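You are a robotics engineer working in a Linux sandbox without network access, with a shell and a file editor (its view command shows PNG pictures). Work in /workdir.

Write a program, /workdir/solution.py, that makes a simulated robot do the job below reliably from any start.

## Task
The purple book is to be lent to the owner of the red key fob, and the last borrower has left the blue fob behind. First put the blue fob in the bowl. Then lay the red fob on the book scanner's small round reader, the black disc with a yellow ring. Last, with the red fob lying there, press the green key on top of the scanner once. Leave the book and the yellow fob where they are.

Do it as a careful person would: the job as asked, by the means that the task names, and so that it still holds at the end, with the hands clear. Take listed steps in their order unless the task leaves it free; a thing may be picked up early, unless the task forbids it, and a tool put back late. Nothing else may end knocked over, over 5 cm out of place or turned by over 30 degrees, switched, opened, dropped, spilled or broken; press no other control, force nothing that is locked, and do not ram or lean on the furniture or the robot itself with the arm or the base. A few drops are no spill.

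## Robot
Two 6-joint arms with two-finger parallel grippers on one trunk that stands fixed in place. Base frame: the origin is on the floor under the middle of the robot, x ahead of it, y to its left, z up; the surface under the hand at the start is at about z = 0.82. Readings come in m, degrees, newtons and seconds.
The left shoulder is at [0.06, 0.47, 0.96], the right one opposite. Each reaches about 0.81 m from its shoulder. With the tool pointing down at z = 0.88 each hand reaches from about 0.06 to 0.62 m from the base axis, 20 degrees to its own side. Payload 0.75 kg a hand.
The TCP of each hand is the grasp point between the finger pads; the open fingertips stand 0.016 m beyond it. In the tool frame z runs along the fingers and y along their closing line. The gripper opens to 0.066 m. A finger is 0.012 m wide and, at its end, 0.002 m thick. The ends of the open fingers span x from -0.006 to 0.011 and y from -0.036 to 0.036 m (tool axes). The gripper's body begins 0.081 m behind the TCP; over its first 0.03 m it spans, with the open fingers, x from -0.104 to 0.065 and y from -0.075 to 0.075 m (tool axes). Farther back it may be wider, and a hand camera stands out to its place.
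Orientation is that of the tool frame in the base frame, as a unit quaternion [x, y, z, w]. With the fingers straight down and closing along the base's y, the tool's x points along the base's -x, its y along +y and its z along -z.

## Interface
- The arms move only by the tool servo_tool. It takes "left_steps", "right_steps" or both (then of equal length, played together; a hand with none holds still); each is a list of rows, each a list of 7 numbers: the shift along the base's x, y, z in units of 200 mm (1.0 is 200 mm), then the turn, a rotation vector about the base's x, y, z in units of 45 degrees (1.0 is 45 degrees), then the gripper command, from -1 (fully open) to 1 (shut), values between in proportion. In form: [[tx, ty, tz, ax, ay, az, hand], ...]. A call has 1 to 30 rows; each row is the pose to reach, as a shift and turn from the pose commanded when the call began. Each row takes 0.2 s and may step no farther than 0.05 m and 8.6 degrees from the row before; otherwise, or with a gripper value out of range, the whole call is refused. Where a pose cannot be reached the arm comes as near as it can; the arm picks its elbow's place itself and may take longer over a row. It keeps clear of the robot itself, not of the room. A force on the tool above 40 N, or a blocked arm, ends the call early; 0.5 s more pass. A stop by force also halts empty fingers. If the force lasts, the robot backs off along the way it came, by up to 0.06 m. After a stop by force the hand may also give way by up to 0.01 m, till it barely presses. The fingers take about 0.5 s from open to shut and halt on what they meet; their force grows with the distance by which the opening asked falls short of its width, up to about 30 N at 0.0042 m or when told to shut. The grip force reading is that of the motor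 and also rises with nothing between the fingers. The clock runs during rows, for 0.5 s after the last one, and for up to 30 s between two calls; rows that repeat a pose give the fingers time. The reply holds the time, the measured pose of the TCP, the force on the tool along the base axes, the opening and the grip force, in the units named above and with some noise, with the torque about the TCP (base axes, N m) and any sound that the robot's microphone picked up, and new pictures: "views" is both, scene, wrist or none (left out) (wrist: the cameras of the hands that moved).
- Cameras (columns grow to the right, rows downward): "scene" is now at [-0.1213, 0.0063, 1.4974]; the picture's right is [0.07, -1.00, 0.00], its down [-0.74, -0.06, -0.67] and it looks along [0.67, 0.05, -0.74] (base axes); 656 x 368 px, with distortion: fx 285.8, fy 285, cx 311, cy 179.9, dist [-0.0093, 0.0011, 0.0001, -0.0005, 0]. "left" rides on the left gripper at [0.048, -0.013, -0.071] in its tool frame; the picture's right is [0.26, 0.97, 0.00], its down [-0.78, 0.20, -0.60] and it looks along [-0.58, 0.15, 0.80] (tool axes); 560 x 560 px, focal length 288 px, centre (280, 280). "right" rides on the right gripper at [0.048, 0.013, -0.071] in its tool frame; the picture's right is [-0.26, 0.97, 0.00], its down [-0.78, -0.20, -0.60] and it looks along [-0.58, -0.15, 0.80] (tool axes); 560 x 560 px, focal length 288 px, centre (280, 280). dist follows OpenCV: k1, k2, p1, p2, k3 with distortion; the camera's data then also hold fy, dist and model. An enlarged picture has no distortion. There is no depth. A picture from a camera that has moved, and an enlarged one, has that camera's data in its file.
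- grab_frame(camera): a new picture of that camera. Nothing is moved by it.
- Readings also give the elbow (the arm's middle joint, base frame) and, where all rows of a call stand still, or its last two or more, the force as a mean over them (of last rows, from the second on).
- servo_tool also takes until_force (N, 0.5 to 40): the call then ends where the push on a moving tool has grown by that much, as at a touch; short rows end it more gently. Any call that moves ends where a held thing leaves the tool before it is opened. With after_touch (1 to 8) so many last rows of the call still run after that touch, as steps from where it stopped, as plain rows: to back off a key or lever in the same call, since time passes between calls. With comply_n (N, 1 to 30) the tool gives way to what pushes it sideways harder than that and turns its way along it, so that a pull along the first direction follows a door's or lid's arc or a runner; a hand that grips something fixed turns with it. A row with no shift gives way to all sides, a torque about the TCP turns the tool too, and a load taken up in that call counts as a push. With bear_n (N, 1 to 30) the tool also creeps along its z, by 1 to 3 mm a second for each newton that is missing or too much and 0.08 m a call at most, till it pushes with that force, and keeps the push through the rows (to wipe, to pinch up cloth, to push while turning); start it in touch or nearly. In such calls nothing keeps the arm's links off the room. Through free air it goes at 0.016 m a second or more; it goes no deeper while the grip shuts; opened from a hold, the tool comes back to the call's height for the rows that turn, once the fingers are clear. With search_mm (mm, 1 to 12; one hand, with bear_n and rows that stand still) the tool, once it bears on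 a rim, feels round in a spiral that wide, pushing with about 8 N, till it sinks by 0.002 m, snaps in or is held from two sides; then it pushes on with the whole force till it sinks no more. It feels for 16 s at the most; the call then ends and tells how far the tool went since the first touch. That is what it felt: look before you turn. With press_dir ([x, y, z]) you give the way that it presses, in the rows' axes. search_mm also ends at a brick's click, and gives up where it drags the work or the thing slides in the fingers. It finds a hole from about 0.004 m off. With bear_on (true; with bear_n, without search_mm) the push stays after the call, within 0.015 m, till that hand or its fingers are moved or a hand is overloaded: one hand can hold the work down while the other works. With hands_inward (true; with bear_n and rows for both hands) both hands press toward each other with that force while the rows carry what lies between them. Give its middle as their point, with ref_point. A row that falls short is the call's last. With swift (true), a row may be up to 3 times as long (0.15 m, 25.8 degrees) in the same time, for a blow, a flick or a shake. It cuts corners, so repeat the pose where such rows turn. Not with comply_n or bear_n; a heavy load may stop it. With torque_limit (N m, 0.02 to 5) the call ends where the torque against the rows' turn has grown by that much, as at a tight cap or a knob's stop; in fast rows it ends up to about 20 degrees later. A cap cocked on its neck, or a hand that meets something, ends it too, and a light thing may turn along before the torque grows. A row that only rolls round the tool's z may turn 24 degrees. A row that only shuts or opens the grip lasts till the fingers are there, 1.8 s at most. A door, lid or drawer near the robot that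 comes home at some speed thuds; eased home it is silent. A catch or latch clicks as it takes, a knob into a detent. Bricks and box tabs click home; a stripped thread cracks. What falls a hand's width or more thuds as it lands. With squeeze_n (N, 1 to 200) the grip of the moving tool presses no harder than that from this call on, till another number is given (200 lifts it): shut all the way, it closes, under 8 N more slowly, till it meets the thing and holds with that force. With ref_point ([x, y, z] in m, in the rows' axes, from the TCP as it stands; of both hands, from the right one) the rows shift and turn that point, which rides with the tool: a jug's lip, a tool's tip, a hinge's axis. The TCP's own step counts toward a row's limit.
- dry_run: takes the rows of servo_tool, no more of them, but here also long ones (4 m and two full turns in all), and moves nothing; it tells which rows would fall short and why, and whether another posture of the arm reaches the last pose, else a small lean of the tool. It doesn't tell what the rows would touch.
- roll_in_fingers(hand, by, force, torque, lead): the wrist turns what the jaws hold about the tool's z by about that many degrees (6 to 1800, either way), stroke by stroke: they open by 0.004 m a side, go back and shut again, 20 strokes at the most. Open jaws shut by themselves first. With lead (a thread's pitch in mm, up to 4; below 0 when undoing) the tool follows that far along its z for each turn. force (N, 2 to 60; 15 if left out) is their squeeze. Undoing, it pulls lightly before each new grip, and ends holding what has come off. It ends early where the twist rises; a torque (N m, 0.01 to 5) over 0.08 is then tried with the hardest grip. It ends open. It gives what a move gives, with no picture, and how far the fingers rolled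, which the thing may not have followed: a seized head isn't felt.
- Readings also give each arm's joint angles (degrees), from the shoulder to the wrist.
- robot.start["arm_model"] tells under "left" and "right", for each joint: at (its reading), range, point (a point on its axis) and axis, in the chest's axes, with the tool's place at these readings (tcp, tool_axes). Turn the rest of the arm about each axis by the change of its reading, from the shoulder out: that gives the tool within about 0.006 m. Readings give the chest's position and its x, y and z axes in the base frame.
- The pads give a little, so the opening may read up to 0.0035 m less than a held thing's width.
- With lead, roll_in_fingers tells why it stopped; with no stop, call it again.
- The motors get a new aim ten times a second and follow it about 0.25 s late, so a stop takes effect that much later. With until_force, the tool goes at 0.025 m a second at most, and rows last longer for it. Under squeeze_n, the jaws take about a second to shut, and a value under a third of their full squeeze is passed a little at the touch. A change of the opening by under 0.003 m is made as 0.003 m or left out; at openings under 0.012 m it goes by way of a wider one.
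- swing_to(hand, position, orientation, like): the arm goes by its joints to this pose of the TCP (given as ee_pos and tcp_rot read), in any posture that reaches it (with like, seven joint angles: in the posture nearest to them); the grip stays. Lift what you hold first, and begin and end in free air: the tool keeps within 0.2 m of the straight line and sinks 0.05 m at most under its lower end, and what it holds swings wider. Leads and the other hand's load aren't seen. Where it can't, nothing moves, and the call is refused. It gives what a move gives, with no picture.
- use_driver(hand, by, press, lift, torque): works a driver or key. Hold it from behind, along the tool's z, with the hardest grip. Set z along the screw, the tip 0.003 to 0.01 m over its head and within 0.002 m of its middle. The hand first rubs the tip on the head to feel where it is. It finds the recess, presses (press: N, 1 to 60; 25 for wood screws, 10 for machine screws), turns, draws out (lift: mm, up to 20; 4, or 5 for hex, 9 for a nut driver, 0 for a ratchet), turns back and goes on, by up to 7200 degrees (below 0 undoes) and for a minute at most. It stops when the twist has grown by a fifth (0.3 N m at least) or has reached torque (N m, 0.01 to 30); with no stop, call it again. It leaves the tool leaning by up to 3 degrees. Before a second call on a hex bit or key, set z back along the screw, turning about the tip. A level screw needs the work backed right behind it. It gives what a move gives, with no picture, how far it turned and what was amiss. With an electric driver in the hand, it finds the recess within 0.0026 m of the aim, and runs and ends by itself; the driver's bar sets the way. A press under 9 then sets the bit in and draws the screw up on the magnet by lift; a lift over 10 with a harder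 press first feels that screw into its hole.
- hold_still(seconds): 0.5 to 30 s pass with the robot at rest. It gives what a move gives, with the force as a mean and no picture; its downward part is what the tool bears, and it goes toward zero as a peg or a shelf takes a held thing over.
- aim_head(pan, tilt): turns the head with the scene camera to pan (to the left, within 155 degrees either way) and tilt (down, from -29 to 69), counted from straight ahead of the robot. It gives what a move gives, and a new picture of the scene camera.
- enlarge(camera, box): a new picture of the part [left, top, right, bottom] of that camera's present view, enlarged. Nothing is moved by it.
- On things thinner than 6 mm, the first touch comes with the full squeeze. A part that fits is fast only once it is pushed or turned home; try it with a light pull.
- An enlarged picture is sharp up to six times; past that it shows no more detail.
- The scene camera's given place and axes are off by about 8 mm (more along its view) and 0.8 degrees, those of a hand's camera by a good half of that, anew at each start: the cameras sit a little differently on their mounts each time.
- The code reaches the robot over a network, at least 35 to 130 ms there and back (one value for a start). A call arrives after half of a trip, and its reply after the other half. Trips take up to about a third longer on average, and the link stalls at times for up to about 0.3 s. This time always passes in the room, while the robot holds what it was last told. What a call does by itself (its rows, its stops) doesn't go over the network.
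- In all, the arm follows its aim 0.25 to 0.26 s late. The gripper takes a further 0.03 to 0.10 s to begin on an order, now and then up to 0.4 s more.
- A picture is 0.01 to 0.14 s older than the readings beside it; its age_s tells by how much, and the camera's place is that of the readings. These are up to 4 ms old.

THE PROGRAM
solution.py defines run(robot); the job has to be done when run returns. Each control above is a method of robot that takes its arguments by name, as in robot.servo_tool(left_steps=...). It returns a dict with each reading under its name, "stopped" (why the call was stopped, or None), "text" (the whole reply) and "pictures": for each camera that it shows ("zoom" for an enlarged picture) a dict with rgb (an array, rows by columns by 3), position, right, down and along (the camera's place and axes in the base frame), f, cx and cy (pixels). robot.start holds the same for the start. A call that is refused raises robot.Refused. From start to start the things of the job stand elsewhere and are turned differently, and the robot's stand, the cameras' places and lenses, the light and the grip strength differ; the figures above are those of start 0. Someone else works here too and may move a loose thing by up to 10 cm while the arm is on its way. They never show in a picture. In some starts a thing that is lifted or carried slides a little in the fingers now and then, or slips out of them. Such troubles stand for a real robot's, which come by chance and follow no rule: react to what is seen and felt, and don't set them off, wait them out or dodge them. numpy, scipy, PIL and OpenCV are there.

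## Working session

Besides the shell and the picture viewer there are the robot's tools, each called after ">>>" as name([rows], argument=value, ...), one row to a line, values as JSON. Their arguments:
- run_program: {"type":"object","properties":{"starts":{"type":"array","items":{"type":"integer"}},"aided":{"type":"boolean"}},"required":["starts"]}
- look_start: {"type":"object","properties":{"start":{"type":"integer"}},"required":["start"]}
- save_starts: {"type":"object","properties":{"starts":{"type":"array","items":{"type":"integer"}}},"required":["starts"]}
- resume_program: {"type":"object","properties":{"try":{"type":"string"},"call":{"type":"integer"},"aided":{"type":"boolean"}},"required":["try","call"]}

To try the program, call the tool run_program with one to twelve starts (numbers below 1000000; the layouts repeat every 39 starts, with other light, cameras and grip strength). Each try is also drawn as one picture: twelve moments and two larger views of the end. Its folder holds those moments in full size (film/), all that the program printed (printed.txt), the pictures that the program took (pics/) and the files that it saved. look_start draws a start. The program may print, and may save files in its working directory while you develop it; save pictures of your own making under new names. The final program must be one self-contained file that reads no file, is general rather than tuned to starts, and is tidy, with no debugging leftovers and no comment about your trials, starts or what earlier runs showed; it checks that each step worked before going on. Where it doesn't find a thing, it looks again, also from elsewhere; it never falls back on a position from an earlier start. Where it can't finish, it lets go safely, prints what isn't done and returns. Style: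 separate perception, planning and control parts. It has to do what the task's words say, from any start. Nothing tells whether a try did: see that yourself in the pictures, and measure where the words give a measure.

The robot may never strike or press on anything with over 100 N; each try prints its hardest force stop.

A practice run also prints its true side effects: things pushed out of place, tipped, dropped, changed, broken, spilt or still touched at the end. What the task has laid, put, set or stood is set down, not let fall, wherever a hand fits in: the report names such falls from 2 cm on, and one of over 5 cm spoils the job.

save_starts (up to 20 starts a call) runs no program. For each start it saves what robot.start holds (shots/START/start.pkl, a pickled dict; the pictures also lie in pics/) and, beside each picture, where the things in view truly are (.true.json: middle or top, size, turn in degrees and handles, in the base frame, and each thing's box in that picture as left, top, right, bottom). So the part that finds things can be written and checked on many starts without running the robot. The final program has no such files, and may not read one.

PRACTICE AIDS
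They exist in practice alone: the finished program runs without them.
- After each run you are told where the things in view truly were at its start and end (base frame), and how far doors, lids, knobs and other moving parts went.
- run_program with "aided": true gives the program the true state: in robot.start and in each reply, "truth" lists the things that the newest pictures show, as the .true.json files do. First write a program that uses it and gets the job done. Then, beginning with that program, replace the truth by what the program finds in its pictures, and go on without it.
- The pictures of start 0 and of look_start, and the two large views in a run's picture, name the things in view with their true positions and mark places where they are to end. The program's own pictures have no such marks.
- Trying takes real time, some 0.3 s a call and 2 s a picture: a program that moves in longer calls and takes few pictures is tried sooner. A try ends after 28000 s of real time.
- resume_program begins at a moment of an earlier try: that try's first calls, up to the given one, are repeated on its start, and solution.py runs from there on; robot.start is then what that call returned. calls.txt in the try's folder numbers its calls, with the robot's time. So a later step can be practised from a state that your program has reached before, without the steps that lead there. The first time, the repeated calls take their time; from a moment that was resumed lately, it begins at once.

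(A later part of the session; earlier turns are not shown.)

>>> run_program(starts=[8,9,12,5,16,17,18,19,20,21,22,23], aided=true)

```text
start 8: the program ran to its end; ended at 411 s after 173 calls; force stops 0; side effects: none; picture: runs/011_start8/film.png
truly, at the start (base frame, m): library fob middle [0.54, -0.01, 0.839], turned -90.0 degrees; cereal bowl middle [0.558, -0.132, 0.854], turned -74.0 degrees; library fob middle [0.411, -0.031, 0.824], turned 164.0 degrees; book scanner fob reader top [0.54, -0.01, 0.835], turned -90.0 degrees; book scanner lend key middle [0.633, 0.16, 0.936], slid to -0.0 (shut 0.0, open 0.004); library fob middle [0.43, -0.29, 0.824], turned -50.0 degrees; book scanner return key middle [0.633, 0.1, 0.936], slid to -0.0 (shut 0.0, open 0.004)
truly, at the end (base frame, m): library fob middle [0.561, -0.132, 0.832], turned -98.0 degrees; cereal bowl middle [0.552, -0.134, 0.854], turned -77.0 degrees; library fob middle [0.487, -0.102, 0.824], turned 178.0 degrees; book scanner fob reader top [0.54, -0.01, 0.835], turned -90.0 degrees; book scanner lend key middle [0.633, 0.16, 0.936], slid to -0.0 (shut 0.0, open 0.004); library fob middle [0.43, -0.29, 0.824], turned -50.0 degrees; book middle [0.598, 0.285, 0.851], turned 90.0 degrees
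truly, parts that move: book scanner lend key slides from 0 (shut) to 4 (open) mm: -0 at the start, -0 to -0 on the way, -0 at the end; book scanner return key slides from 0 (shut) to 4 (open) mm: -0 at the start, -0 to -0 on the way, -0 at the end
Setback: the red fob is not where it was
Setback: the fingers missed the fob
Setback: the red fob is not where it was
Setback: the red fob is not where it was
Setback: the red fob is not where it was
Setback: the red fob is not where it was
Setback: the red fob is not where it was
Setback: the red fob is not where it was
Setback: the red fob is not where it was
Setback: the red fob is not where it was
Setback: the red fob is not where it was
Setback: the red fob is not where it was
Setback: the red fob is not where it was
Not done: lay the red fob on the reader.
Not done: press the green key.

start 9: the program ran to its end; ended at 157 s after 102 calls; force stops 0; side effects: none; picture: runs/011_start9/film.png
truly, at the start (base frame, m): library fob middle [0.44, -0.01, 0.839], turned -90.0 degrees; cereal bowl middle [0.595, -0.132, 0.854], turned 55.0 degrees; library fob middle [0.331, -0.071, 0.824], turned -161.0 degrees; book scanner fob reader top [0.44, -0.01, 0.835], turned -90.0 degrees; book scanner lend key middle [0.533, 0.16, 0.936], slid to -0.0 (shut 0.0, open 0.004); book scanner return key middle [0.533, 0.1, 0.936], slid to -0.0 (shut 0.0, open 0.004); library fob middle [0.33, -0.29, 0.824], turned -50.0 degrees; book middle [0.498, 0.285, 0.851], turned 90.0 degrees
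truly, at the end (base frame, m): library fob middle [0.596, -0.131, 0.832], turned -87.0 degrees; cereal bowl middle [0.592, -0.132, 0.854], turned 52.0 degrees; library fob middle [0.44, -0.008, 0.839], turned -72.0 degrees; book scanner fob reader top [0.44, -0.01, 0.835], turned -90.0 degrees; book scanner lend key middle [0.533, 0.16, 0.936], slid to -0.0 (shut 0.0, open 0.004); library fob middle [0.33, -0.29, 0.824], turned -50.0 degrees; book middle [0.498, 0.285, 0.851], turned 90.0 degrees; book scanner return key middle [0.533, 0.1, 0.936], slid to -0.0 (shut 0.0, open 0.004)
truly, parts that move: book scanner lend key slides from 0 (shut) to 4 (open) mm: -0 at the start, -0 to 4 on the way, -0 at the end; book scanner return key slides from 0 (shut) to 4 (open) mm: -0 at the start, -0 to -0 on the way, -0 at the end
   !! 96 servo_tool None ['heard: click']

start 12: the program ran to its end; ended at 158 s after 106 calls; force stops 0; side effects: none; picture: runs/011_start12/film.png
truly, at the start (base frame, m): library fob middle [0.435, -0.019, 0.839], turned 77.0 degrees; cereal bowl middle [0.503, -0.137, 0.854], turned -88.0 degrees; library fob middle [0.342, -0.057, 0.824], turned -26.0 degrees; book scanner fob reader top [0.44, -0.01, 0.835], turned -90.0 degrees; book scanner lend key middle [0.533, 0.16, 0.936], slid to -0.0 (shut 0.0, open 0.004); book scanner return key middle [0.533, 0.1, 0.936], slid to -0.0 (shut 0.0, open 0.004); book middle [0.498, 0.285, 0.851], turned 90.0 degrees; library fob middle [0.33, -0.29, 0.824], turned -50.0 degrees
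truly, at the end (base frame, m): library fob middle [0.502, -0.133, 0.832], turned 66.0 degrees; cereal bowl middle [0.502, -0.136, 0.854], turned -89.0 degrees; library fob middle [0.44, -0.01, 0.839], turned 120.0 degrees; book scanner fob reader top [0.44, -0.01, 0.835], turned -90.0 degrees; book scanner lend key middle [0.533, 0.16, 0.936], slid to -0.0 (shut 0.0, open 0.004); library fob middle [0.33, -0.29, 0.824], turned -50.0 degrees; book middle [0.498, 0.285, 0.851], turned 90.0 degrees; book scanner return key middle [0.533, 0.1, 0.936], slid to -0.0 (shut 0.0, open 0.004); book middle [0.4, 0.75, 0.835], turned -89.0 degrees
truly, parts that move: book scanner lend key slides from 0 (shut) to 4 (open) mm: -0 at the start, -0 to 4 on the way, -0 at the end; book scanner return key slides from 0 (shut) to 4 (open) mm: -0 at the start, -0 to -0 on the way, -0 at the end
   !! 100 servo_tool None ['heard: click']

start 5: the program ran to its end; ended at 216 s after 140 calls; force stops 0; side effects: fob was dropped, not set down; library fob was let fall 6 cm into its place; picture: runs/011_start5/film.png
truly, at the start (base frame, m): library fob middle [0.49, -0.01, 0.839], turned -90.0 degrees; cereal bowl middle [0.657, -0.132, 0.854], turned -156.0 degrees; library fob middle [0.37, -0.056, 0.824], turned 4.0 degrees; book scanner fob reader top [0.49, -0.01, 0.835], turned -90.0 degrees; book scanner lend key middle [0.583, 0.16, 0.936], slid to -0.0 (shut 0.0, open 0.004); library fob middle [0.38, -0.29, 0.824], turned -50.0 degrees; book scanner return key middle [0.583, 0.1, 0.936], slid to -0.0 (shut 0.0, open 0.004)
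truly, at the end (base frame, m): library fob middle [0.659, -0.141, 0.833], turned 135.0 degrees; cereal bowl middle [0.653, -0.142, 0.854], turned -158.0 degrees; library fob middle [0.491, -0.005, 0.839], turned -29.0 degrees; book scanner fob reader top [0.49, -0.01, 0.835], turned -90.0 degrees; book scanner lend key middle [0.583, 0.16, 0.936], slid to -0.0 (shut 0.0, open 0.004); library fob middle [0.38, -0.29, 0.824], turned -50.0 degrees; book middle [0.548, 0.285, 0.851], turned 90.0 degrees
truly, parts that move: book scanner lend key slides from 0 (shut) to 4 (open) mm: -0 at the start, -0 to 4 on the way, -0 at the end; book scanner return key slides from 0 (shut) to 4 (open) mm: -0 at the start, -0 to -0 on the way, -0 at the end
   !! 29 servo_tool stopped in row 2 (right hand): the held thing left the tool; the commanded pose is now the measured one ['stopped in row 2 (right hand): the held thing left the tool; the commanded pose is now the measured one']
Setback: the fob slipped out of the fingers
   !! 134 servo_tool None ['heard: click']

start 16: the program ran to its end; ended at 154 s after 101 calls; force stops 0; side effects: none; picture: runs/011_start16/film.png
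truly, at the start (base frame, m): library fob middle [0.44, -0.01, 0.839], turned -90.0 degrees; cereal bowl middle [0.501, -0.161, 0.854], turned -97.0 degrees; library fob middle [0.319, -0.089, 0.824], turned -90.0 degrees; book scanner fob reader top [0.44, -0.01, 0.835], turned -90.0 degrees; book scanner lend key middle [0.533, 0.16, 0.936], slid to -0.0 (shut 0.0, open 0.004); book scanner return key middle [0.533, 0.1, 0.936], slid to -0.0 (shut 0.0, open 0.004); library fob middle [0.33, -0.29, 0.824], turned -50.0 degrees; book middle [0.498, 0.285, 0.851], turned 90.0 degrees
truly, at the end (base frame, m): library fob middle [0.493, -0.157, 0.832], turned -103.0 degrees; cereal bowl middle [0.496, -0.158, 0.854], turned -98.0 degrees; library fob middle [0.44, -0.008, 0.839], turned -79.0 degrees; book scanner fob reader top [0.44, -0.01, 0.835], turned -90.0 degrees; book scanner lend key middle [0.533, 0.16, 0.936], slid to -0.0 (shut 0.0, open 0.004); library fob middle [0.33, -0.29, 0.824], turned -50.0 degrees; book middle [0.498, 0.285, 0.851], turned 90.0 degrees; book scanner return key middle [0.533, 0.1, 0.936], slid to -0.0 (shut 0.0, open 0.004)
truly, parts that move: book scanner lend key slides from 0 (shut) to 4 (open) mm: -0 at the start, -0 to 4 on the way, -0 at the end; book scanner return key slides from 0 (shut) to 4 (open) mm: -0 at the start, -0 to -0 on the way, -0 at the end
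   !! 95 servo_tool None ['heard: click']

start 17: the program ran to its end; ended at 168 s after 102 calls; force stops 0; side effects: none; picture: runs/011_start17/film.png
truly, at the start (base frame, m): library fob middle [0.44, -0.01, 0.839], turned -90.0 degrees; cereal bowl middle [0.46, -0.134, 0.854], turned 16.0 degrees; library fob middle [0.303, -0.044, 0.824], turned -12.0 degrees; book scanner fob reader top [0.44, -0.01, 0.835], turned -90.0 degrees; book scanner lend key middle [0.533, 0.16, 0.936], slid to -0.0 (shut 0.0, open 0.004); book scanner return key middle [0.533, 0.1, 0.936], slid to -0.0 (shut 0.0, open 0.004); library fob middle [0.33, -0.29, 0.824], turned -50.0 degrees; book middle [0.498, 0.285, 0.851], turned 90.0 degrees
truly, at the end (base frame, m): library fob middle [0.464, -0.132, 0.832], turned -102.0 degrees; cereal bowl middle [0.46, -0.13, 0.854], turned 15.0 degrees; library fob middle [0.44, -0.011, 0.839], turned 4.0 degrees; book scanner fob reader top [0.44, -0.01, 0.835], turned -90.0 degrees; book scanner lend key middle [0.533, 0.16, 0.936], slid to -0.0 (shut 0.0, open 0.004); library fob middle [0.33, -0.29, 0.824], turned -50.0 degrees; book middle [0.498, 0.285, 0.851], turned 90.0 degrees; book scanner return key middle [0.533, 0.1, 0.936], slid to -0.0 (shut 0.0, open 0.004)
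truly, parts that move: book scanner lend key slides from 0 (shut) to 4 (open) mm: -0 at the start, -0 to 4 on the way, -0 at the end; book scanner return key slides from 0 (shut) to 4 (open) mm: -0 at the start, -0 to -0 on the way, -0 at the end
   !! 96 servo_tool None ['heard: click']

start 18: the program ran to its end; ended at 153 s after 102 calls; force stops 0; side effects: none; picture: runs/011_start18/film.png
truly, at the start (base frame, m): library fob middle [0.44, -0.06, 0.839], turned -90.0 degrees; cereal bowl middle [0.586, -0.198, 0.854], turned 83.0 degrees; library fob middle [0.322, -0.12, 0.824], turned 93.0 degrees; book scanner fob reader top [0.44, -0.06, 0.835], turned -90.0 degrees; book scanner lend key middle [0.533, 0.11, 0.936], slid to -0.0 (shut 0.0, open 0.004); book scanner return key middle [0.533, 0.05, 0.936], slid to -0.0 (shut 0.0, open 0.004); library fob middle [0.33, -0.34, 0.824], turned -50.0 degrees; book middle [0.498, 0.235, 0.851], turned 90.0 degrees
truly, at the end (base frame, m): library fob middle [0.589, -0.196, 0.832], turned -101.0 degrees; cereal bowl middle [0.586, -0.197, 0.854], turned 83.0 degrees; library fob middle [0.443, -0.054, 0.839], turned 70.0 degrees; book scanner fob reader top [0.44, -0.06, 0.835], turned -90.0 degrees; book scanner lend key middle [0.533, 0.11, 0.936], slid to -0.0 (shut 0.0, open 0.004); library fob middle [0.33, -0.34, 0.824], turned -50.0 degrees; book middle [0.498, 0.235, 0.851], turned 90.0 degrees; book middle [0.4, 0.7, 0.835], turned -89.0 degrees
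truly, parts that move: book scanner lend key slides from 0 (shut) to 4 (open) mm: -0 at the start, -0 to 4 on the way, -0 at the end; book scanner return key slides from 0 (shut) to 4 (open) mm: -0 at the start, -0 to -0 on the way, -0 at the end
   !! 96 servo_tool None ['heard: click']

start 19: the program ran to its end; ended at 163 s after 102 calls; force stops 0; side effects: none; picture: runs/011_start19/film.png
truly, at the start (base frame, m): library fob middle [0.437, -0.071, 0.839], turned 178.0 degrees; cereal bowl middle [0.532, -0.222, 0.854], turned 173.0 degrees; library fob middle [0.344, -0.123, 0.824], turned -16.0 degrees; book scanner fob reader top [0.44, -0.06, 0.835], turned -90.0 degrees; book scanner lend key middle [0.533, 0.11, 0.936], slid to -0.0 (shut 0.0, open 0.004); book scanner return key middle [0.533, 0.05, 0.936], slid to -0.0 (shut 0.0, open 0.004); library fob middle [0.33, -0.34, 0.824], turned -50.0 degrees; book middle [0.4, 0.7, 0.835], turned -89.0 degrees; book middle [0.498, 0.235, 0.851], turned 90.0 degrees
truly, at the end (base frame, m): library fob middle [0.536, -0.225, 0.832], turned 156.0 degrees; cereal bowl middle [0.535, -0.224, 0.854], turned 174.0 degrees; library fob middle [0.44, -0.06, 0.839], turned -15.0 degrees; book scanner fob reader top [0.44, -0.06, 0.835], turned -90.0 degrees; book scanner lend key middle [0.533, 0.11, 0.936], slid to -0.0 (shut 0.0, open 0.004); library fob middle [0.33, -0.34, 0.824], turned -50.0 degrees; book middle [0.498, 0.235, 0.851], turned 90.0 degrees; book middle [0.4, 0.7, 0.835], turned -89.0 degrees
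truly, parts that move: book scanner lend key slides from 0 (shut) to 4 (open) mm: -0 at the start, -0 to 4 on the way, -0 at the end; book scanner return key slides from 0 (shut) to 4 (open) mm: -0 at the start, -0 to -0 on the way, -0 at the end
   !! 96 servo_tool None ['heard: click']

start 20: the program ran to its end; ended at 154 s after 98 calls; force stops 0; side effects: none; picture: runs/011_start20/film.png
truly, at the start (base frame, m): library fob middle [0.44, -0.01, 0.839], turned -90.0 degrees; cereal bowl middle [0.518, -0.147, 0.854], turned 37.0 degrees; library fob middle [0.327, -0.077, 0.824], turned -170.0 degrees; book scanner fob reader top [0.44, -0.01, 0.835], turned -90.0 degrees; book scanner lend key middle [0.533, 0.16, 0.936], slid to -0.0 (shut 0.0, open 0.004); book scanner return key middle [0.533, 0.1, 0.936], slid to -0.0 (shut 0.0, open 0.004); library fob middle [0.33, -0.29, 0.824], turned -50.0 degrees; book middle [0.498, 0.285, 0.851], turned 90.0 degrees
truly, at the end (base frame, m): library fob middle [0.516, -0.14, 0.832], turned -106.0 degrees; cereal bowl middle [0.512, -0.141, 0.854], turned 35.0 degrees; library fob middle [0.439, -0.008, 0.839], turned -67.0 degrees; book scanner fob reader top [0.44, -0.01, 0.835], turned -90.0 degrees; book scanner lend key middle [0.533, 0.16, 0.936], slid to -0.0 (shut 0.0, open 0.004); library fob middle [0.33, -0.29, 0.824], turned -50.0 degrees; book middle [0.498, 0.285, 0.851], turned 90.0 degrees; book scanner return key middle [0.533, 0.1, 0.936], slid to -0.0 (shut 0.0, open 0.004)
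truly, parts that move: book scanner lend key slides from 0 (shut) to 4 (open) mm: -0 at the start, -0 to 4 on the way, -0 at the end; book scanner return key slides from 0 (shut) to 4 (open) mm: -0 at the start, -0 to -0 on the way, -0 at the end
   !! 92 servo_tool None ['heard: click']

start 21: the program ran to its end; ended at 182 s after 118 calls; force stops 0; side effects: none; picture: runs/011_start21/film.png
truly, at the start (base frame, m): library fob middle [0.49, -0.01, 0.839], turned -90.0 degrees; cereal bowl middle [0.595, -0.151, 0.854], turned 114.0 degrees; library fob middle [0.381, -0.042, 0.824], turned 100.0 degrees; book scanner fob reader top [0.49, -0.01, 0.835], turned -90.0 degrees; book scanner lend key middle [0.583, 0.16, 0.936], slid to -0.0 (shut 0.0, open 0.004); book scanner return key middle [0.583, 0.1, 0.936], slid to -0.0 (shut 0.0, open 0.004); library fob middle [0.38, -0.29, 0.824], turned -50.0 degrees; book middle [0.548, 0.285, 0.851], turned 90.0 degrees
truly, at the end (base frame, m): library fob middle [0.595, -0.15, 0.832], turned -89.0 degrees; cereal bowl middle [0.587, -0.153, 0.854], turned 116.0 degrees; library fob middle [0.49, -0.009, 0.839], turned 119.0 degrees; book scanner fob reader top [0.49, -0.01, 0.835], turned -90.0 degrees; book scanner lend key middle [0.583, 0.16, 0.936], slid to -0.0 (shut 0.0, open 0.004); library fob middle [0.38, -0.29, 0.824], turned -50.0 degrees; book middle [0.548, 0.285, 0.851], turned 90.0 degrees
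truly, parts that move: book scanner lend key slides from 0 (shut) to 4 (open) mm: -0 at the start, -0 to 4 on the way, -0 at the end; book scanner return key slides from 0 (shut) to 4 (open) mm: -0 at the start, -0 to -0 on the way, -0 at the end
Setback: the red fob is not where it was
   !! 112 servo_tool None ['heard: click']

start 22: the program ran to its end; ended at 151 s after 99 calls; force stops 0; side effects: none; picture: runs/011_start22/film.png
truly, at the start (base frame, m): library fob middle [0.44, -0.01, 0.839], turned -90.0 degrees; cereal bowl middle [0.526, -0.13, 0.854], turned 79.0 degrees; library fob middle [0.336, -0.084, 0.824], turned 43.0 degrees; book scanner fob reader top [0.44, -0.01, 0.835], turned -90.0 degrees; book scanner lend key middle [0.533, 0.16, 0.936], slid to -0.0 (shut 0.0, open 0.004); book scanner return key middle [0.533, 0.1, 0.936], slid to -0.0 (shut 0.0, open 0.004); library fob middle [0.33, -0.29, 0.824], turned -50.0 degrees; book middle [0.498, 0.285, 0.851], turned 90.0 degrees
truly, at the end (base frame, m): library fob middle [0.53, -0.131, 0.832], turned -108.0 degrees; cereal bowl middle [0.526, -0.131, 0.854], turned 79.0 degrees; library fob middle [0.44, -0.012, 0.839], turned 117.0 degrees; book scanner fob reader top [0.44, -0.01, 0.835], turned -90.0 degrees; book scanner lend key middle [0.533, 0.16, 0.936], slid to -0.0 (shut 0.0, open 0.004); library fob middle [0.33, -0.29, 0.824], turned -50.0 degrees; book middle [0.498, 0.285, 0.851], turned 90.0 degrees; book scanner return key middle [0.533, 0.1, 0.936], slid to -0.0 (shut 0.0, open 0.004); book middle [0.4, 0.75, 0.835], turned -89.0 degrees
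truly, parts that move: book scanner lend key slides from 0 (shut) to 4 (open) mm: -0 at the start, -0 to 4 on the way, -0 at the end; book scanner return key slides from 0 (shut) to 4 (open) mm: -0 at the start, -0 to -0 on the way, -0 at the end
   !! 93 servo_tool None ['heard: click']

start 23: the program ran to its end; ended at 161 s after 110 calls; force stops 0; side effects: none; picture: runs/011_start23/film.png
truly, at the start (base frame, m): library fob middle [0.44, 0.04, 0.839], turned -90.0 degrees; cereal bowl middle [0.464, -0.087, 0.854], turned -111.0 degrees; library fob middle [0.316, -0.001, 0.824], turned 112.0 degrees; book scanner fob reader top [0.44, 0.04, 0.835], turned -90.0 degrees; book scanner lend key middle [0.533, 0.21, 0.936], slid to -0.0 (shut 0.0, open 0.004); book scanner return key middle [0.533, 0.15, 0.936], slid to -0.0 (shut 0.0, open 0.004); book middle [0.498, 0.335, 0.851], turned 90.0 degrees; library fob middle [0.33, -0.24, 0.824], turned -50.0 degrees
truly, at the end (base frame, m): library fob middle [0.476, -0.082, 0.832], turned -102.0 degrees; cereal bowl middle [0.463, -0.084, 0.854], turned -111.0 degrees; library fob middle [0.443, 0.044, 0.839], turned 101.0 degrees; book scanner fob reader top [0.44, 0.04, 0.835], turned -90.0 degrees; book scanner lend key middle [0.533, 0.21, 0.936], slid to -0.0 (shut 0.0, open 0.004); library fob middle [0.33, -0.24, 0.824], turned -50.0 degrees; book middle [0.498, 0.335, 0.851], turned 90.0 degrees; book scanner return key middle [0.533, 0.15, 0.936], slid to -0.0 (shut 0.0, open 0.004)
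truly, parts that move: book scanner lend key slides from 0 (shut) to 4 (open) mm: -0 at the start, -0 to 4 on the way, -0 at the end; book scanner return key slides from 0 (shut) to 4 (open) mm: -0 at the start, -0 to -0 on the way, -0 at the end
   !! 104 servo_tool None ['heard: click']
```

```bash
cd /workdir; python3 dev/summ.py runs/011*; echo; grep -v '^   [0-9]' runs/011_start8/trace.txt | cut -c1-200 | sed -n 36,100p
```

```text
011_start12 o:-3.3/8N/6/w33 h:+2.0/10N/7 o:-1.7/15N/5/w33 h:-0.1/7N/5 K:-1.8/10N/3 | R [1.7, -1.8, 2.0] 0.3 L [2.5, 0.3, -2.2] -0.8 | q3 34.0 F 32 {'rea': 0.6, 'blu': 0.89, 'bow': 0.74, 'red': 0.89, 'gre': 0.82}
011_start16 o:-0.4/10N/5/w33 h:+4.9/12N/5 o:+0.3/13N/4/w33 h:+0.5/9N/5 K:-2.3/11N/4 | R [1.3, 1.9, -1.4] 0.7 L [-5.6, 3.8, 2.2] -0.9 | q3 39.0 F 31 {'rea': 0.56, 'blu': 0.85, 'bow': 0.74, 'red': 0.89, 'gre': 0.85}
011_start17 o:-0.2/11N/4/w33 h:+2.3/10N/6 o:-2.7/14N/5/w33 h:-0.0/10N/4 K:-0.5/5N/2 | R [1.9, -0.5, -4.7] 0.5 L [-0.6, 0.2, 3.8] -0.3 | q3 32.0 F 36 {'rea': 0.64, 'blu': 0.81, 'bow': 0.74, 'red': 0.92, 'gre': 0.93}
011_start18 o:+1.0/14N/4/w33 h:+2.0/12N/6 o:+0.7/17N/4/w33 h:+0.3/8N/8 K:-1.6/12N/3 | R [1.3, 4.2, -2.9] 0.4 L [2.4, 8.7, -1.4] -0.4 | q3 41.0 F 34 {'rea': 0.51, 'blu': 0.86, 'bow': 0.74, 'red': 0.88, 'gre': 0.86}
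011_start19 o:-1.6/14N/5/w33 h:+2.9/11N/6 o:-1.5/19N/5/w33 h:+0.5/11N/5 K:-2.3/10N/3 | R [1.8, -2.2, -0.6] 0.4 L [-0.5, -1.8, -1.3] -0.7 | q3 49.0 F 28 {'rea': 0.58, 'blu': 0.92, 'bow': 0.75, 'red': 0.86, 'gre': 0.83}
011_start20 o:-0.3/13N/5/w33 h:+7.4/12N/5 o:-2.7/12N/5/w33 h:+1.2/9N/4 K:-2.1/12N/4 | R [4.1, 3.4, -10.4] 0.4 L [-3.5, -5.4, 3.3] -0.7 | q3 39.0 F 35 {'rea': 0.57, 'blu': 0.99, 'bow': 0.72, 'red': 0.86, 'gre': 0.82}
011_start21 o:-0.1/9N/6/w33 h:+4.5/11N/7 o:+0.6/12N/4/w33 h:+0.3/9N/5 K:-2.9/8N/2 | R [-3.2, -0.6, 3.9] 0.4 L [0.5, 5.5, -4.1] -0.8 | q3 39.0 F 33 {'rea': 0.44, 'blu': 0.9, 'bow': 0.67, 'red': 0.78, 'gre': 0.85}
011_start22 o:+1.4/12N/4/w33 h:+3.1/9N/5 o:-1.4/15N/5/w33 h:+2.0/10N/4 K:-2.5/16N/4 | R [4.7, -0.5, 0.1] 0.2 L [-6.1, -3.1, 3.2] -1.0 | q3 42.0 F 34 {'rea': 0.6, 'blu': 0.85, 'bow': 0.74, 'red': 0.79, 'gre': 0.82}
011_start23 o:-0.6/8N/5/w33 h:+2.5/9N/6 o:-0.0/10N/4/w33 h:+0.2/8N/14 K:-2.0/14N/3 | R [0.4, 3.1, 0.4] 0.3 L [8.4, -0.1, -10.7] -0.3 | q3 28.0 F 34 {'rea': 0.56, 'blu': 0.96, 'bow': 0.69, 'red': 0.86, 'gre': 0.82}
011_start5 o:-1.7/9N/6/w33 h:+5.7/12N/12 o:-0.5/12N/4/w33 h:+3.9/9N/5 K:-1.8/10N/3 | R [-4.4, 3.5, 3.8] 0.8 L [3.8, 0.6, -8.5] -0.3 | q3 20.0 F 37 {'rea': 0.61, 'blu': 0.9, 'bow': 0.65, 'red': 0.79, 'gre': 0.89}
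011_start8 o:-2.1/9N/5/w33 h:+2.6/10N/7 o:-3.0/10N/5/w0 | R [-4.9, -2.7, 5.8] 0.4 L | q3 27.0 F 35 {'rea': 1, 'blu': 0.89, 'bow': 0.65, 'red': 0.89}
011_start9 o:-1.6/14N/5/w33 h:+4.0/13N/7 o:-1.9/14N/5/w33 h:+0.7/9N/5 K:-1.7/16N/4 | R [-0.4, -0.5, 3.9] 0.2 L [1.2, 1.7, 0.8] -0.7 | q3 40.0 F 30 {'rea': 0.56, 'blu': 0.88, 'bow': 0.74, 'red': 0.85, 'gre': 0.86}

 look 45 right tip [ 0.5663 -0.133   0.9232] mount [-4.9 -2.   5.3] 0.3
   sight bowl: [ 0.5505 -0.1365  0.887 ] yaw 176 sup 0.76
   sight blue fob: [ 0.5601 -0.1355  0.8276] yaw 170 sup 1.00
>> lay_red_on_reader
   plan Approach(heading=10, lean=30, opening=0.041600000000000005, cost=np.float64(3.9870136209775664), forward=-0.0025, lift=0.0)
>> pick_up 30 red fob
   plan Approach(heading=np.float64(347.3944283027802), lean=30, opening=0.06, cost=np.float64(1.6161512498721469), forward=-0.0025, lift=0.0)
>> travel right [ 0.4068 -0.035   0.91  ]
 look 47 right tip [ 0.4076 -0.0339  0.9179] mount [-5.1 -1.9  5.4] 0.3
   sight red fob: [ 0.4119 -0.0347  0.8301] yaw 70 sup 1.00
   plan Approach(heading=np.float64(64.82295247467323), lean=25, opening=np.float64(0.05169999523320143), cost=np.float64(1.2197644920390678), forward=-0.0025, lift=0.0)
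>> travel right [ 0.4109 -0.037   0.91  ]
 look 51 right tip [ 0.4112 -0.0409  0.9054] mount [-4.8 -2.3  5.4] 0.3
   sight red fob: [ 0.4091 -0.0354  0.8259] yaw 71 sup 1.00
   plan Approach(heading=np.float64(65.77021425448595), lean=25, opening=np.float64(0.05169999523320143), cost=np.float64(0.38165951637433915), forward=-0.0025, lift=0.0)
>> move [ 0.4081 -0.0377  0.8754] 0.003
 look 54 right tip [ 0.4093 -0.0378  0.8755] mount [-4.8 -2.3  5.4] 0.3
   sight red fob: [ 0.4093 -0.0342  0.8256] yaw 70 sup 1.00
>> move [ 0.4082 -0.0365  0.8451] 0.003
 look 56 right tip [ 0.4076 -0.0386  0.8433] mount [-4.8 -2.3  5.4] 0.3
   sight red fob: None
>> survey
>> travel right [ 0.32 -0.42  1.1 ]
   map 63 reader [0.5381 0.0058 0.835 ] 94 1.00; green key [0.6294 0.175  0.94  ] -175 0.90; bowl [ 0.5489 -0.1176  0.888 ] 72 0.92; red fob [ 0.4728 -0.0777  0.829 ] 78 1.00; yellow fob [ 0.4274 -0.2
>> lay_red_on_reader
   plan Approach(heading=10, lean=35, opening=0.041600000000000005, cost=np.float64(5.874271294471111), forward=-0.0025, lift=0.0)
>> pick_up 35 red fob
   plan Approach(heading=np.float64(337.7341147706906), lean=35, opening=0.06, cost=np.float64(4.58514033765244), forward=-0.0025, lift=0.0)
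>> travel right [ 0.4705 -0.0768  0.91  ]
 look 65 right tip [ 0.4614 -0.0787  0.8997] mount [-4.7 -1.8  5.3] 0.3
   sight bowl: None
   sight red fob: [ 0.4753 -0.0971  0.8319] yaw 72 sup 1.00
   plan Approach(heading=np.float64(342.0369854187983), lean=35, opening=0.06, cost=np.float64(7.117880236306316), forward=-0.0105, lift=0.0)
>> move [ 0.4653 -0.0939  0.8814] 0.003
 look 68 right tip [ 0.4655 -0.0934  0.8811] mount [-4.7 -1.8  5.3] 0.3
   sight red fob: [ 0.4767 -0.0973  0.8304] yaw 72 sup 0.94
>> move [ 0.4667 -0.0941  0.8499] 0.003
 look 71 right tip [ 0.4666 -0.095   0.8484] mount [-4.7 -1.8  5.3] 0.3
   sight red fob: [ 0.4771 -0.0971  0.8299] yaw 72 sup 0.89
>> move [ 0.4671 -0.0939  0.8384] 0.003
 look 73 right tip [ 0.4673 -0.0941  0.8384] mount [-4.7 -1.8  5.3] 0.3
   sight red fob: [ 0.4772 -0.0973  0.8303] yaw 73 sup 0.94
>> move [ 0.4672 -0.0941  0.8288]
>> touch_down 0.8247920378928206
>> survey
>> travel right [ 0.32 -0.42  1.1 ]
   map 87 reader [0.538  0.0059 0.835 ] 88 1.00; green key [0.6293 0.1751 0.94  ] -176 0.90; bowl [ 0.5488 -0.1175  0.888 ] 73 0.94; red fob [ 0.4843 -0.0849  0.897 ] 88 1.00; yellow fob [ 0.4273 -0.2
>> lay_red_on_reader
   plan Approach(heading=10, lean=35, opening=0.041600000000000005, cost=np.float64(5.893021170502399), forward=-0.0025, lift=0.0)
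>> pick_up 35 red fob
   plan Approach(heading=np.float64(88.14106713853565), lean=35, opening=np.float64(0.05160000000000001), cost=np.float64(0.8046425710836369), forward=-0.0025, lift=0.0)
>> travel right [ 0.4842 -0.0874  0.978 ]
 look 90 right tip [ 0.4842 -0.0929  0.9705] mount [-4.9 -2.8  6.1] 0.3
   sight bowl: [ 0.5463 -0.1388  0.8837] yaw 86 sup 0.71
   sight red fob: None
>> survey
>> travel right [ 0.32 -0.42  1.1 ]
   map 95 reader [0.538  0.0059 0.835 ] 89 1.00; green key [0.6293 0.1751 0.94  ] -175 0.90; bowl [ 0.5487 -0.1175  0.888 ] 73 0.96; red fob [ 0.4842 -0.0849  0.897 ] 88 1.00; yellow fob [ 0.4273 -0.2
>> lay_red_on_reader
   plan Approach(heading=10, lean=35, opening=0.041600000000000005, cost=np.float64(5.882006680970228), forward=-0.0025, lift=0.0)
>> pick_up 35 red fob
   plan Approach(heading=np.float64(88.21709827747961), lean=35, opening=np.float64(0.05160000000000001), cost=np.float64(0.8133133668056887), forward=-0.0025, lift=0.0)
>> travel right [ 0.4841 -0.0874  0.978 ]
 look 98 right tip [ 0.4803 -0.0882  0.9728] mount [-5.  -2.6  5.9] 0.3
   sight bowl: [ 0.5464 -0.1392  0.884 ] yaw 93 sup 0.67
```

```bash
cd /workdir; cut -c1-200 runs/011_start5/trace.txt | sed -n 42,150p
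```

```text
   26 r 44.6 tip [ 0.4792 -0.0008  0.8646] q [  57   47   58  -32   57 -114] dq [ 0.1  2.8 -0.6  1.1  2.2 -1.1] F [-1.5, -3.2, -8.4] w 0.0331 5.3
   plan Approach(heading=20, lean=35, opening=0.0431, cost=np.float64(4.898096980976552), forward=0.006, lift=0.01)
>> travel right [ 0.6594 -0.12    0.938 ]
   27 r 47.9 tip [ 0.6636 -0.1251  0.9467] q [  32   53   31  -10   61 -164] dq [ 0.3  0.9 -1.7 -1.   2.9  0.6] F [-28.9, -18.1, -5.7] w 0.0331 5.9
 look 28 right tip [ 0.6638 -0.1251  0.947 ] mount [-4.4  4.2  3.2] 0.9
   sight bowl: [ 0.6591 -0.1265  0.8933] yaw 178 sup 0.65
>> move [ 0.6647 -0.1244  0.9233] 0.003
   !! 29 servo_tool stopped in row 2 (right hand): the held thing left the tool; the commanded pose is now the measured one ['stopped in row 2 (right hand): the held thing left the tool; the commanded
   29 r 50.7 tip [ 0.663  -0.1264  0.9085] q [  32   54   36   -8   57 -166] dq [ 0.2  1.8 -2.  -0.8  3.1  0.4] F [-12.8, -8.0, -2.9] w 0.0126 0.0
>> survey
   30 r 51.9 tip [ 0.6633 -0.1258  0.9465] q [  32   56   24   -7   67 -168] dq [ 0.2  1.6 -2.4 -0.9  3.2  0.4] F [-25.6, -14.5, -4.3] w 0.0223 0.0
   31 r 53.5 tip [ 0.6639 -0.1252  0.9234] q [  32   60   20   -7   68 -168] dq [ 0.2  5.1 -5.7 -0.8  4.8  0.2] F [25.9, 16.1, 1.3] w 0.0659 0.1
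>> travel right [ 0.32 -0.42  1.1 ]
   32 r 58.3 tip [ 0.3155 -0.4193  1.1021] q [  24  -28  108  -16   86 -128] dq [ 0.5  1.7 -2.2 -0.   2.5 -0.4] F [9.3, 4.3, 7.0] w 0.0659 0.1
   map 34 reader [ 0.4883 -0.0148  0.835 ] 94 1.00; green key [0.5795 0.1577 0.94  ] -169 1.00; bowl [ 0.6603 -0.1376  0.888 ] 95 0.93; blue fob [ 0.6737 -0.1493  0.8355] 54 1.00; red fob [ 0.3661 -0.
>> put_blue_in_bowl
   plan Approach(heading=20, lean=35, opening=0.041600000000000005, cost=np.float64(5.6671971598284845), forward=0.006, lift=0.01)
>> pick_up 35 blue fob
   plan Approach(heading=np.float64(369.48807942767326), lean=35, opening=np.float64(0.04761914406256475), cost=np.float64(22.98444546729319), forward=-0.0025, lift=0.0)
>> travel right [ 0.6713 -0.1497  0.9165]
   35 r 65.9 tip [ 0.6716 -0.1537  0.9057] q [  31   54   36  -14   59 -154] dq [ 0.   1.2 -2.4 -0.3  3.6 -0.2] F [-29.1, -18.3, -3.9] w 0.0659 0.0
 look 36 right tip [ 0.6716 -0.1537  0.9058] mount [-4.5  4.3  3. ] 0.9
   sight bowl: [ 0.6562 -0.1265  0.8926] yaw -156 sup 0.81
   sight blue fob: [ 0.6676 -0.1349  0.8329] yaw 48 sup 0.99
   plan Approach(heading=np.float64(18.008404512132504), lean=35, opening=np.float64(0.04474017846816565), cost=np.float64(18.43528512134106), forward=-0.0025, lift=0.0)
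>> move [ 0.6652 -0.1357  0.8824] 0.003
   37 r 68.8 tip [ 0.6634 -0.1387  0.8751] q [  31   52   46  -11   48 -162] dq [ 0.1  2.7 -1.3 -1.   2.8  0.7] F [26.7, 16.1, -2.8] w 0.0511 0.0
   38 r 69.8 tip [ 0.6664 -0.1349  0.8899] q [  31   52   43  -10   50 -163] dq [ 0.1  0.7 -1.5 -0.9  3.2  0.6] F [-27.8, -17.3, -3.0] w 0.045 0.0
   39 r 70.8 tip [ 0.6646 -0.1372  0.8757] q [  31   53   45  -10   48 -163] dq [ 0.1  0.8 -1.  -1.1  2.5  0.7] F [13.6, 8.2, 3.9] w 0.045 0.2
   40 r 71.8 tip [ 0.6627 -0.1345  0.8789] q [  31   53   45   -9   50 -163] dq [ 0.2  0.8  0.1 -1.   2.2  0.6] F [-9.0, -4.9, -3.1] w 0.045 0.0
 look 41 right tip [ 0.6628 -0.1344  0.879 ] mount [-4.5  4.3  3. ] 0.9
   sight blue fob: [ 0.6676 -0.1376  0.8356] yaw 50 sup 0.99
>> move [ 0.6652 -0.1384  0.8551] 0.003
   42 r 73.6 tip [ 0.6649 -0.1354  0.8655] q [  31   53   47  -11   45 -161] dq [ 0.5 -0.  -0.8 -0.7  2.9  0.7] F [-5.6, -2.3, 3.0] w 0.045 0.0
   43 r 74.6 tip [ 0.6658 -0.1376  0.8555] q [  31   54   47  -10   45 -163] dq [ 0.5  0.2 -1.5 -0.5  3.3  0.4] F [-25.8, -14.7, 0.9] w 0.045 0.0
 look 44 right tip [ 0.666  -0.1375  0.8555] mount [-4.5  4.3  3. ] 0.9
   sight blue fob: [ 0.6661 -0.1382  0.836 ] yaw 50 sup 0.99
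>> move [ 0.6638 -0.139   0.8445] 0.003
   45 r 76.5 tip [ 0.6656 -0.1371  0.8452] q [  31   54   49  -11   43 -161] dq [ 0.5  2.2 -1.6 -0.6  2.6  0.3] F [21.7, 14.9, -1.0] w 0.0446 0.0
 look 46 right tip [ 0.6655 -0.1372  0.8449] mount [-4.5  4.3  3. ] 0.9
   sight blue fob: [ 0.6653 -0.1405  0.84  ] yaw 51 sup 0.90
>> move [ 0.663  -0.1413  0.8385]
   47 r 78.3 tip [ 0.6628 -0.1391  0.8406] q [  31   53   50  -11   42 -161] dq [ 0.7  2.1 -1.9 -0.5  2.7  0.7] F [25.3, 17.9, -0.3] w 0.0446 0.1
>> touch_down 0.834459828595151
   48 r 79.3 tip [ 0.6628 -0.1392  0.8407] q [  31   53   51  -11   42 -161] dq [ 0.7  1.9 -1.9 -0.7  2.9  0.8] F [24.5, 16.7, 1.7] w 0.0446 0.1
   49 r 80.3 tip [ 0.6628 -0.1393  0.8407] q [  31   53   51  -11   41 -161] dq [ 0.7  1.5 -1.5 -0.5  2.6  0.5] F [22.9, 16.3, 2.4] w 0.0446 0.0
   50 r 81.4 tip [ 0.6626 -0.1393  0.8408] q [  31   53   52  -11   41 -161] dq [ 0.7  1.1 -1.2 -0.7  2.5  0.6] F [23.8, 16.1, 2.1] w 0.0446 0.1
   51 r 82.4 tip [ 0.6627 -0.1394  0.8408] q [  31   53   52  -11   41 -161] dq [ 0.7  0.9 -1.1 -0.8  2.5  0.6] F [22.7, 16.1, 3.1] w 0.0446 0.0
   52 r 83.4 tip [ 0.6631 -0.1394  0.8409] q [  31   53   52  -12   40 -161] dq [ 0.7  0.6 -1.  -0.8  2.4  0.5] F [21.5, 15.1, 5.8] w 0.0446 0.1
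   53 r 84.4 tip [ 0.6636 -0.1393  0.8409] q [  31   53   52  -12   40 -161] dq [ 0.7  0.4 -1.  -0.9  2.4  0.4] F [15.5, 11.0, 6.0] w 0.0446 0.0
   54 r 85.4 tip [ 0.6641 -0.1396  0.8407] q [  31   53   52  -12   40 -161] dq [ 0.7  0.3 -1.3 -0.8  2.8  0.4] F [12.0, 8.7, 5.5] w 0.0446 0.1
   55 r 86.4 tip [ 0.6646 -0.1395  0.8407] q [  31   53   52  -12   39 -161] dq [ 0.6  0.  -1.1 -0.7  2.6  0.4] F [6.1, 6.4, 6.4] w 0.0446 0.0
   56 r 87.4 tip [ 0.6647 -0.1394  0.8406] q [  31   53   52  -12   39 -161] dq [ 0.6 -0.1 -1.3 -0.6  2.9  0.3] F [-2.8, 0.2, 7.0] w 0.0446 0.1
   57 r 88.3 tip [ 0.6658 -0.1388  0.8405] q [  31   53   52  -12   39 -160] dq [ 0.6 -0.3 -1.2 -0.7  2.5  0.4] F [12.7, 10.0, 9.9] w 0.0443 0.0
   58 r 89.4 tip [ 0.6663 -0.1384  0.8402] q [  31   53   53  -12   38 -160] dq [ 0.7 -0.5 -1.2 -0.8  2.5  0.3] F [15.5, 11.6, 11.5] w 0.0439 0.0
   59 r 90.3 tip [ 0.666  -0.1384  0.8404] q [  31   53   53  -12   38 -161] dq [ 0.7 -0.2 -0.9 -1.   1.8  0.4] F [-0.2, 2.7, 5.3] w 0.0439 0.1
   60 r 92.3 tip [ 0.6653 -0.14    0.8387] q [  31   53   53  -12   39 -161] dq [ 0.5 -0.1 -0.9 -0.7  2.2  0.1] F [8.6, 8.8, 7.1] w 0.0349 7.5
   61 r 93.3 tip [ 0.6653 -0.1401  0.8387] q [  31   53   53  -12   39 -161] dq [ 0.5 -0.1 -0.9 -0.7  2.2  0.1] F [9.3, 8.0, 5.8] w 0.0349 8.1
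   62 r 94.7 tip [ 0.6625 -0.143   0.8556] q [  31   52   51  -11   44 -162] dq [ 0.5  3.2 -1.3 -0.9  3.2  0.8] F [0.6, 1.9, -8.8] w 0.0349 8.1
   plan Approach(heading=20, lean=35, opening=0.0449, cost=np.float64(5.55692075569972), forward=0.006, lift=0.005)
>> travel right [ 0.6618 -0.1245  0.933 ]
   63 r 96.8 tip [ 0.6675 -0.1276  0.9421] q [  32   53   32   -8   59 -166] dq [ 0.1  1.6 -2.9 -1.1  3.5  0.6] F [-29.5, -19.1, -6.0] w 0.0353 6.3
 look 64 right tip [ 0.6675 -0.1275  0.9422] mount [-4.5  4.3  3. ] 0.9
   sight bowl: [ 0.6551 -0.1377  0.8929] yaw 177 sup 0.65
>> move [ 0.6607 -0.1357  0.9179] 0.003
   65 r 98.9 tip [ 0.6578 -0.1356  0.9101] q [  31   50   44   -8   53 -166] dq [ 0.4  3.4 -2.4 -1.2  3.2  0.6] F [31.3, 19.9, 0.6] w 0.0353 6.4
   66 r 100.4 tip [ 0.6606 -0.1354  0.9206] q [  31   50   42   -8   54 -166] dq [ 0.4  3.3 -2.  -0.9  3.3  0.5] F [0.2, 0.3, -5.8] w 0.0346 5.4
 look 67 right tip [ 0.6607 -0.1353  0.9214] mount [-4.5  4.3  3. ] 0.9
   sight bowl: [ 0.6535 -0.1384  0.8937] yaw -175 sup 0.69
>> move [ 0.6591 -0.1363  0.8672] 0.003
   68 r 102.8 tip [ 0.6563 -0.1383  0.862 ] q [  31   50   52   -9   43 -164] dq [ 0.4  0.8 -0.  -1.   1.6  1. ] F [14.1, 8.4, 1.5] w 0.0346 6.0
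   69 r 103.8 tip [ 0.6603 -0.1368  0.8762] q [  31   51   49   -9   46 -165] dq [ 0.4  0.2  0.3 -1.4  1.8  1.3] F [-25.7, -15.5, -0.9] w 0.0346 5.9
   70 r 104.8 tip [ 0.659  -0.1362  0.8635] q [  31   52   49   -9   45 -164] dq [ 0.4  0.7 -0.9 -1.1  2.5  1. ] F [-25.0, -15.0, -1.1] w 0.0346 6.1
>> move [ 0.6591 -0.1363  0.8372]
   71 r 106.0 tip [ 0.6607 -0.1361  0.8458] q [  31   53   51  -10   42 -164] dq [ 0.4  0.2 -1.3 -0.8  3.   0.6] F [5.3, 4.5, 5.2] w 0.0346 5.8
>> release 0.9387385657853853
   72 r 107.6 tip [ 0.661  -0.1367  0.8448] q [  31   53   51   -9   42 -164] dq [ 0.3  0.3 -1.3 -0.6  2.9  0.5] F [-0.7, 0.7, 4.5] w 0.0446 0.2
   73 r 109.5 tip [ 0.6638 -0.1347  0.9405] q [  31   50   38   -7   57 -167] dq [ 0.3  2.9 -2.6 -1.2  3.3  0.9] F [-2.1, -1.4, -4.2] w 0.0446 0.0
   74 r 111.1 tip [ 0.663  -0.1345  0.941 ] q [  31   50   38   -7   57 -167] dq [ 0.3  2.9 -2.8 -1.   3.7  0.5] F [-8.0, -6.0, -5.6] w 0.0655 0.1
 look 75 right tip [ 0.6631 -0.1344  0.9413] mount [-4.5  3.7  3.9] 0.8
   sight bowl: [ 0.6547 -0.1374  0.8927] yaw -166 sup 0.76
   sight blue fob: [ 0.6619 -0.1364  0.84  ] yaw 50 sup 1.00
>> lay_red_on_reader
   plan Approach(heading=30, lean=20, opening=0.041600000000000005, cost=np.float64(0.3487829674805291), forward=-0.0025, lift=0.0)
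>> pick_up 20 red fob
   plan Approach(heading=np.float64(275.4892716828613), lean=15, opening=np.float64(0.05160000000000001), cost=np.float64(0.8397101276534703), forward=-0.0025, lift=0.0)
>> travel right [ 0.3658 -0.0584  0.91  ]
   77 r 118.7 tip [ 0.3638 -0.0568  0.9065] q [ 57  44  49  -7  97 -40] dq [-0.4  0.1 -0.5  1.3  1.1 -0.5] F [-14.5, -23.2, -4.7] w 0.0655 0.0
 look 78 right tip [ 0.3638 -0.0567  0.9066] mount [-4.5  4.4  3.9] 0.9
   sight red fob: [ 0.3638 -0.0403  0.8279] yaw 94 sup 0.92
   plan Approach(heading=np.float64(94.0900652539723), lean=20, opening=np.float64(0.05160000000000001), cost=np.float64(0.5605336031831504), forward=-0.0025, lift=0.0)
>> travel right [ 0.364  -0.0428  0.91  ]
   80 r 127.6 tip [ 0.3621 -0.0463  0.9064] q [ 50  26  82  13  59 130] dq [ 0.8  1.6 -0.3 -2.1  1.   1.7] F [11.5, 16.0, -1.1] w 0.0655 0.0
 look 81 right tip [ 0.3621 -0.0463  0.9066] mount [-4.   3.8  4. ] 0.9
   sight red fob: [ 0.372  -0.0443  0.8334] yaw 93 sup 1.00
   plan Approach(heading=np.float64(92.86128127583201), lean=20, opening=np.float64(0.05160000000000001), cost=np.float64(0.006668711482944616), forward=-0.0025, lift=0.0)
>> move [ 0.3721 -0.0468  0.8829] 0.003
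   82 r 130.5 tip [ 0.3742 -0.0475  0.8878] q [ 48  28  84  17  55 127] dq [ 0.6 -0.8 -0.3 -2.   1.   1.7] F [2.5, 3.0, 6.0] w 0.0536 0.0
   83 r 131.5 tip [ 0.3727 -0.0479  0.883 ] q [ 48  28  84  17  55 127] dq [ 0.2 -0.9 -0.1 -1.9  0.8  1.4] F [3.1, 2.1, 5.8] w 0.0508 0.0
 look 84 right tip [ 0.3725 -0.048   0.8827] mount [-4.   3.8  4. ] 0.9
   sight red fob: [ 0.3724 -0.0463  0.8316] yaw 92 sup 0.94
>> move [ 0.3725 -0.0488  0.8511] 0.003
   85 r 133.6 tip [ 0.3689 -0.0489  0.8469] q [ 48  30  87  18  50 125] dq [ 0.5 -0.8  0.4 -1.9  0.4  2.1] F [4.9, 3.4, 5.2] w 0.0508 0.0
   86 r 134.5 tip [ 0.3704 -0.047   0.8501] q [ 48  31  86  18  51 125] dq [ 0.7 -0.7  0.9 -2.   0.3  2. ] F [-12.6, -13.6, -0.1] w 0.0508 0.1
 look 87 right tip [ 0.3706 -0.0469  0.8502] mount [-4.   3.8  4. ] 0.9
   sight red fob: [ 0.3715 -0.0481  0.831 ] yaw 93 sup 0.93
>> move [ 0.3716 -0.0506  0.8395] 0.003
   88 r 136.4 tip [ 0.3735 -0.0506  0.8402] q [ 48  31  87  19  49 124] dq [ 0.6 -0.7 -0.2 -2.2  0.8  2. ] F [3.7, 3.4, 5.5] w 0.0508 0.1
 look 89 right tip [ 0.3734 -0.0508  0.8399] mount [-4.   3.8  4. ] 0.9
```

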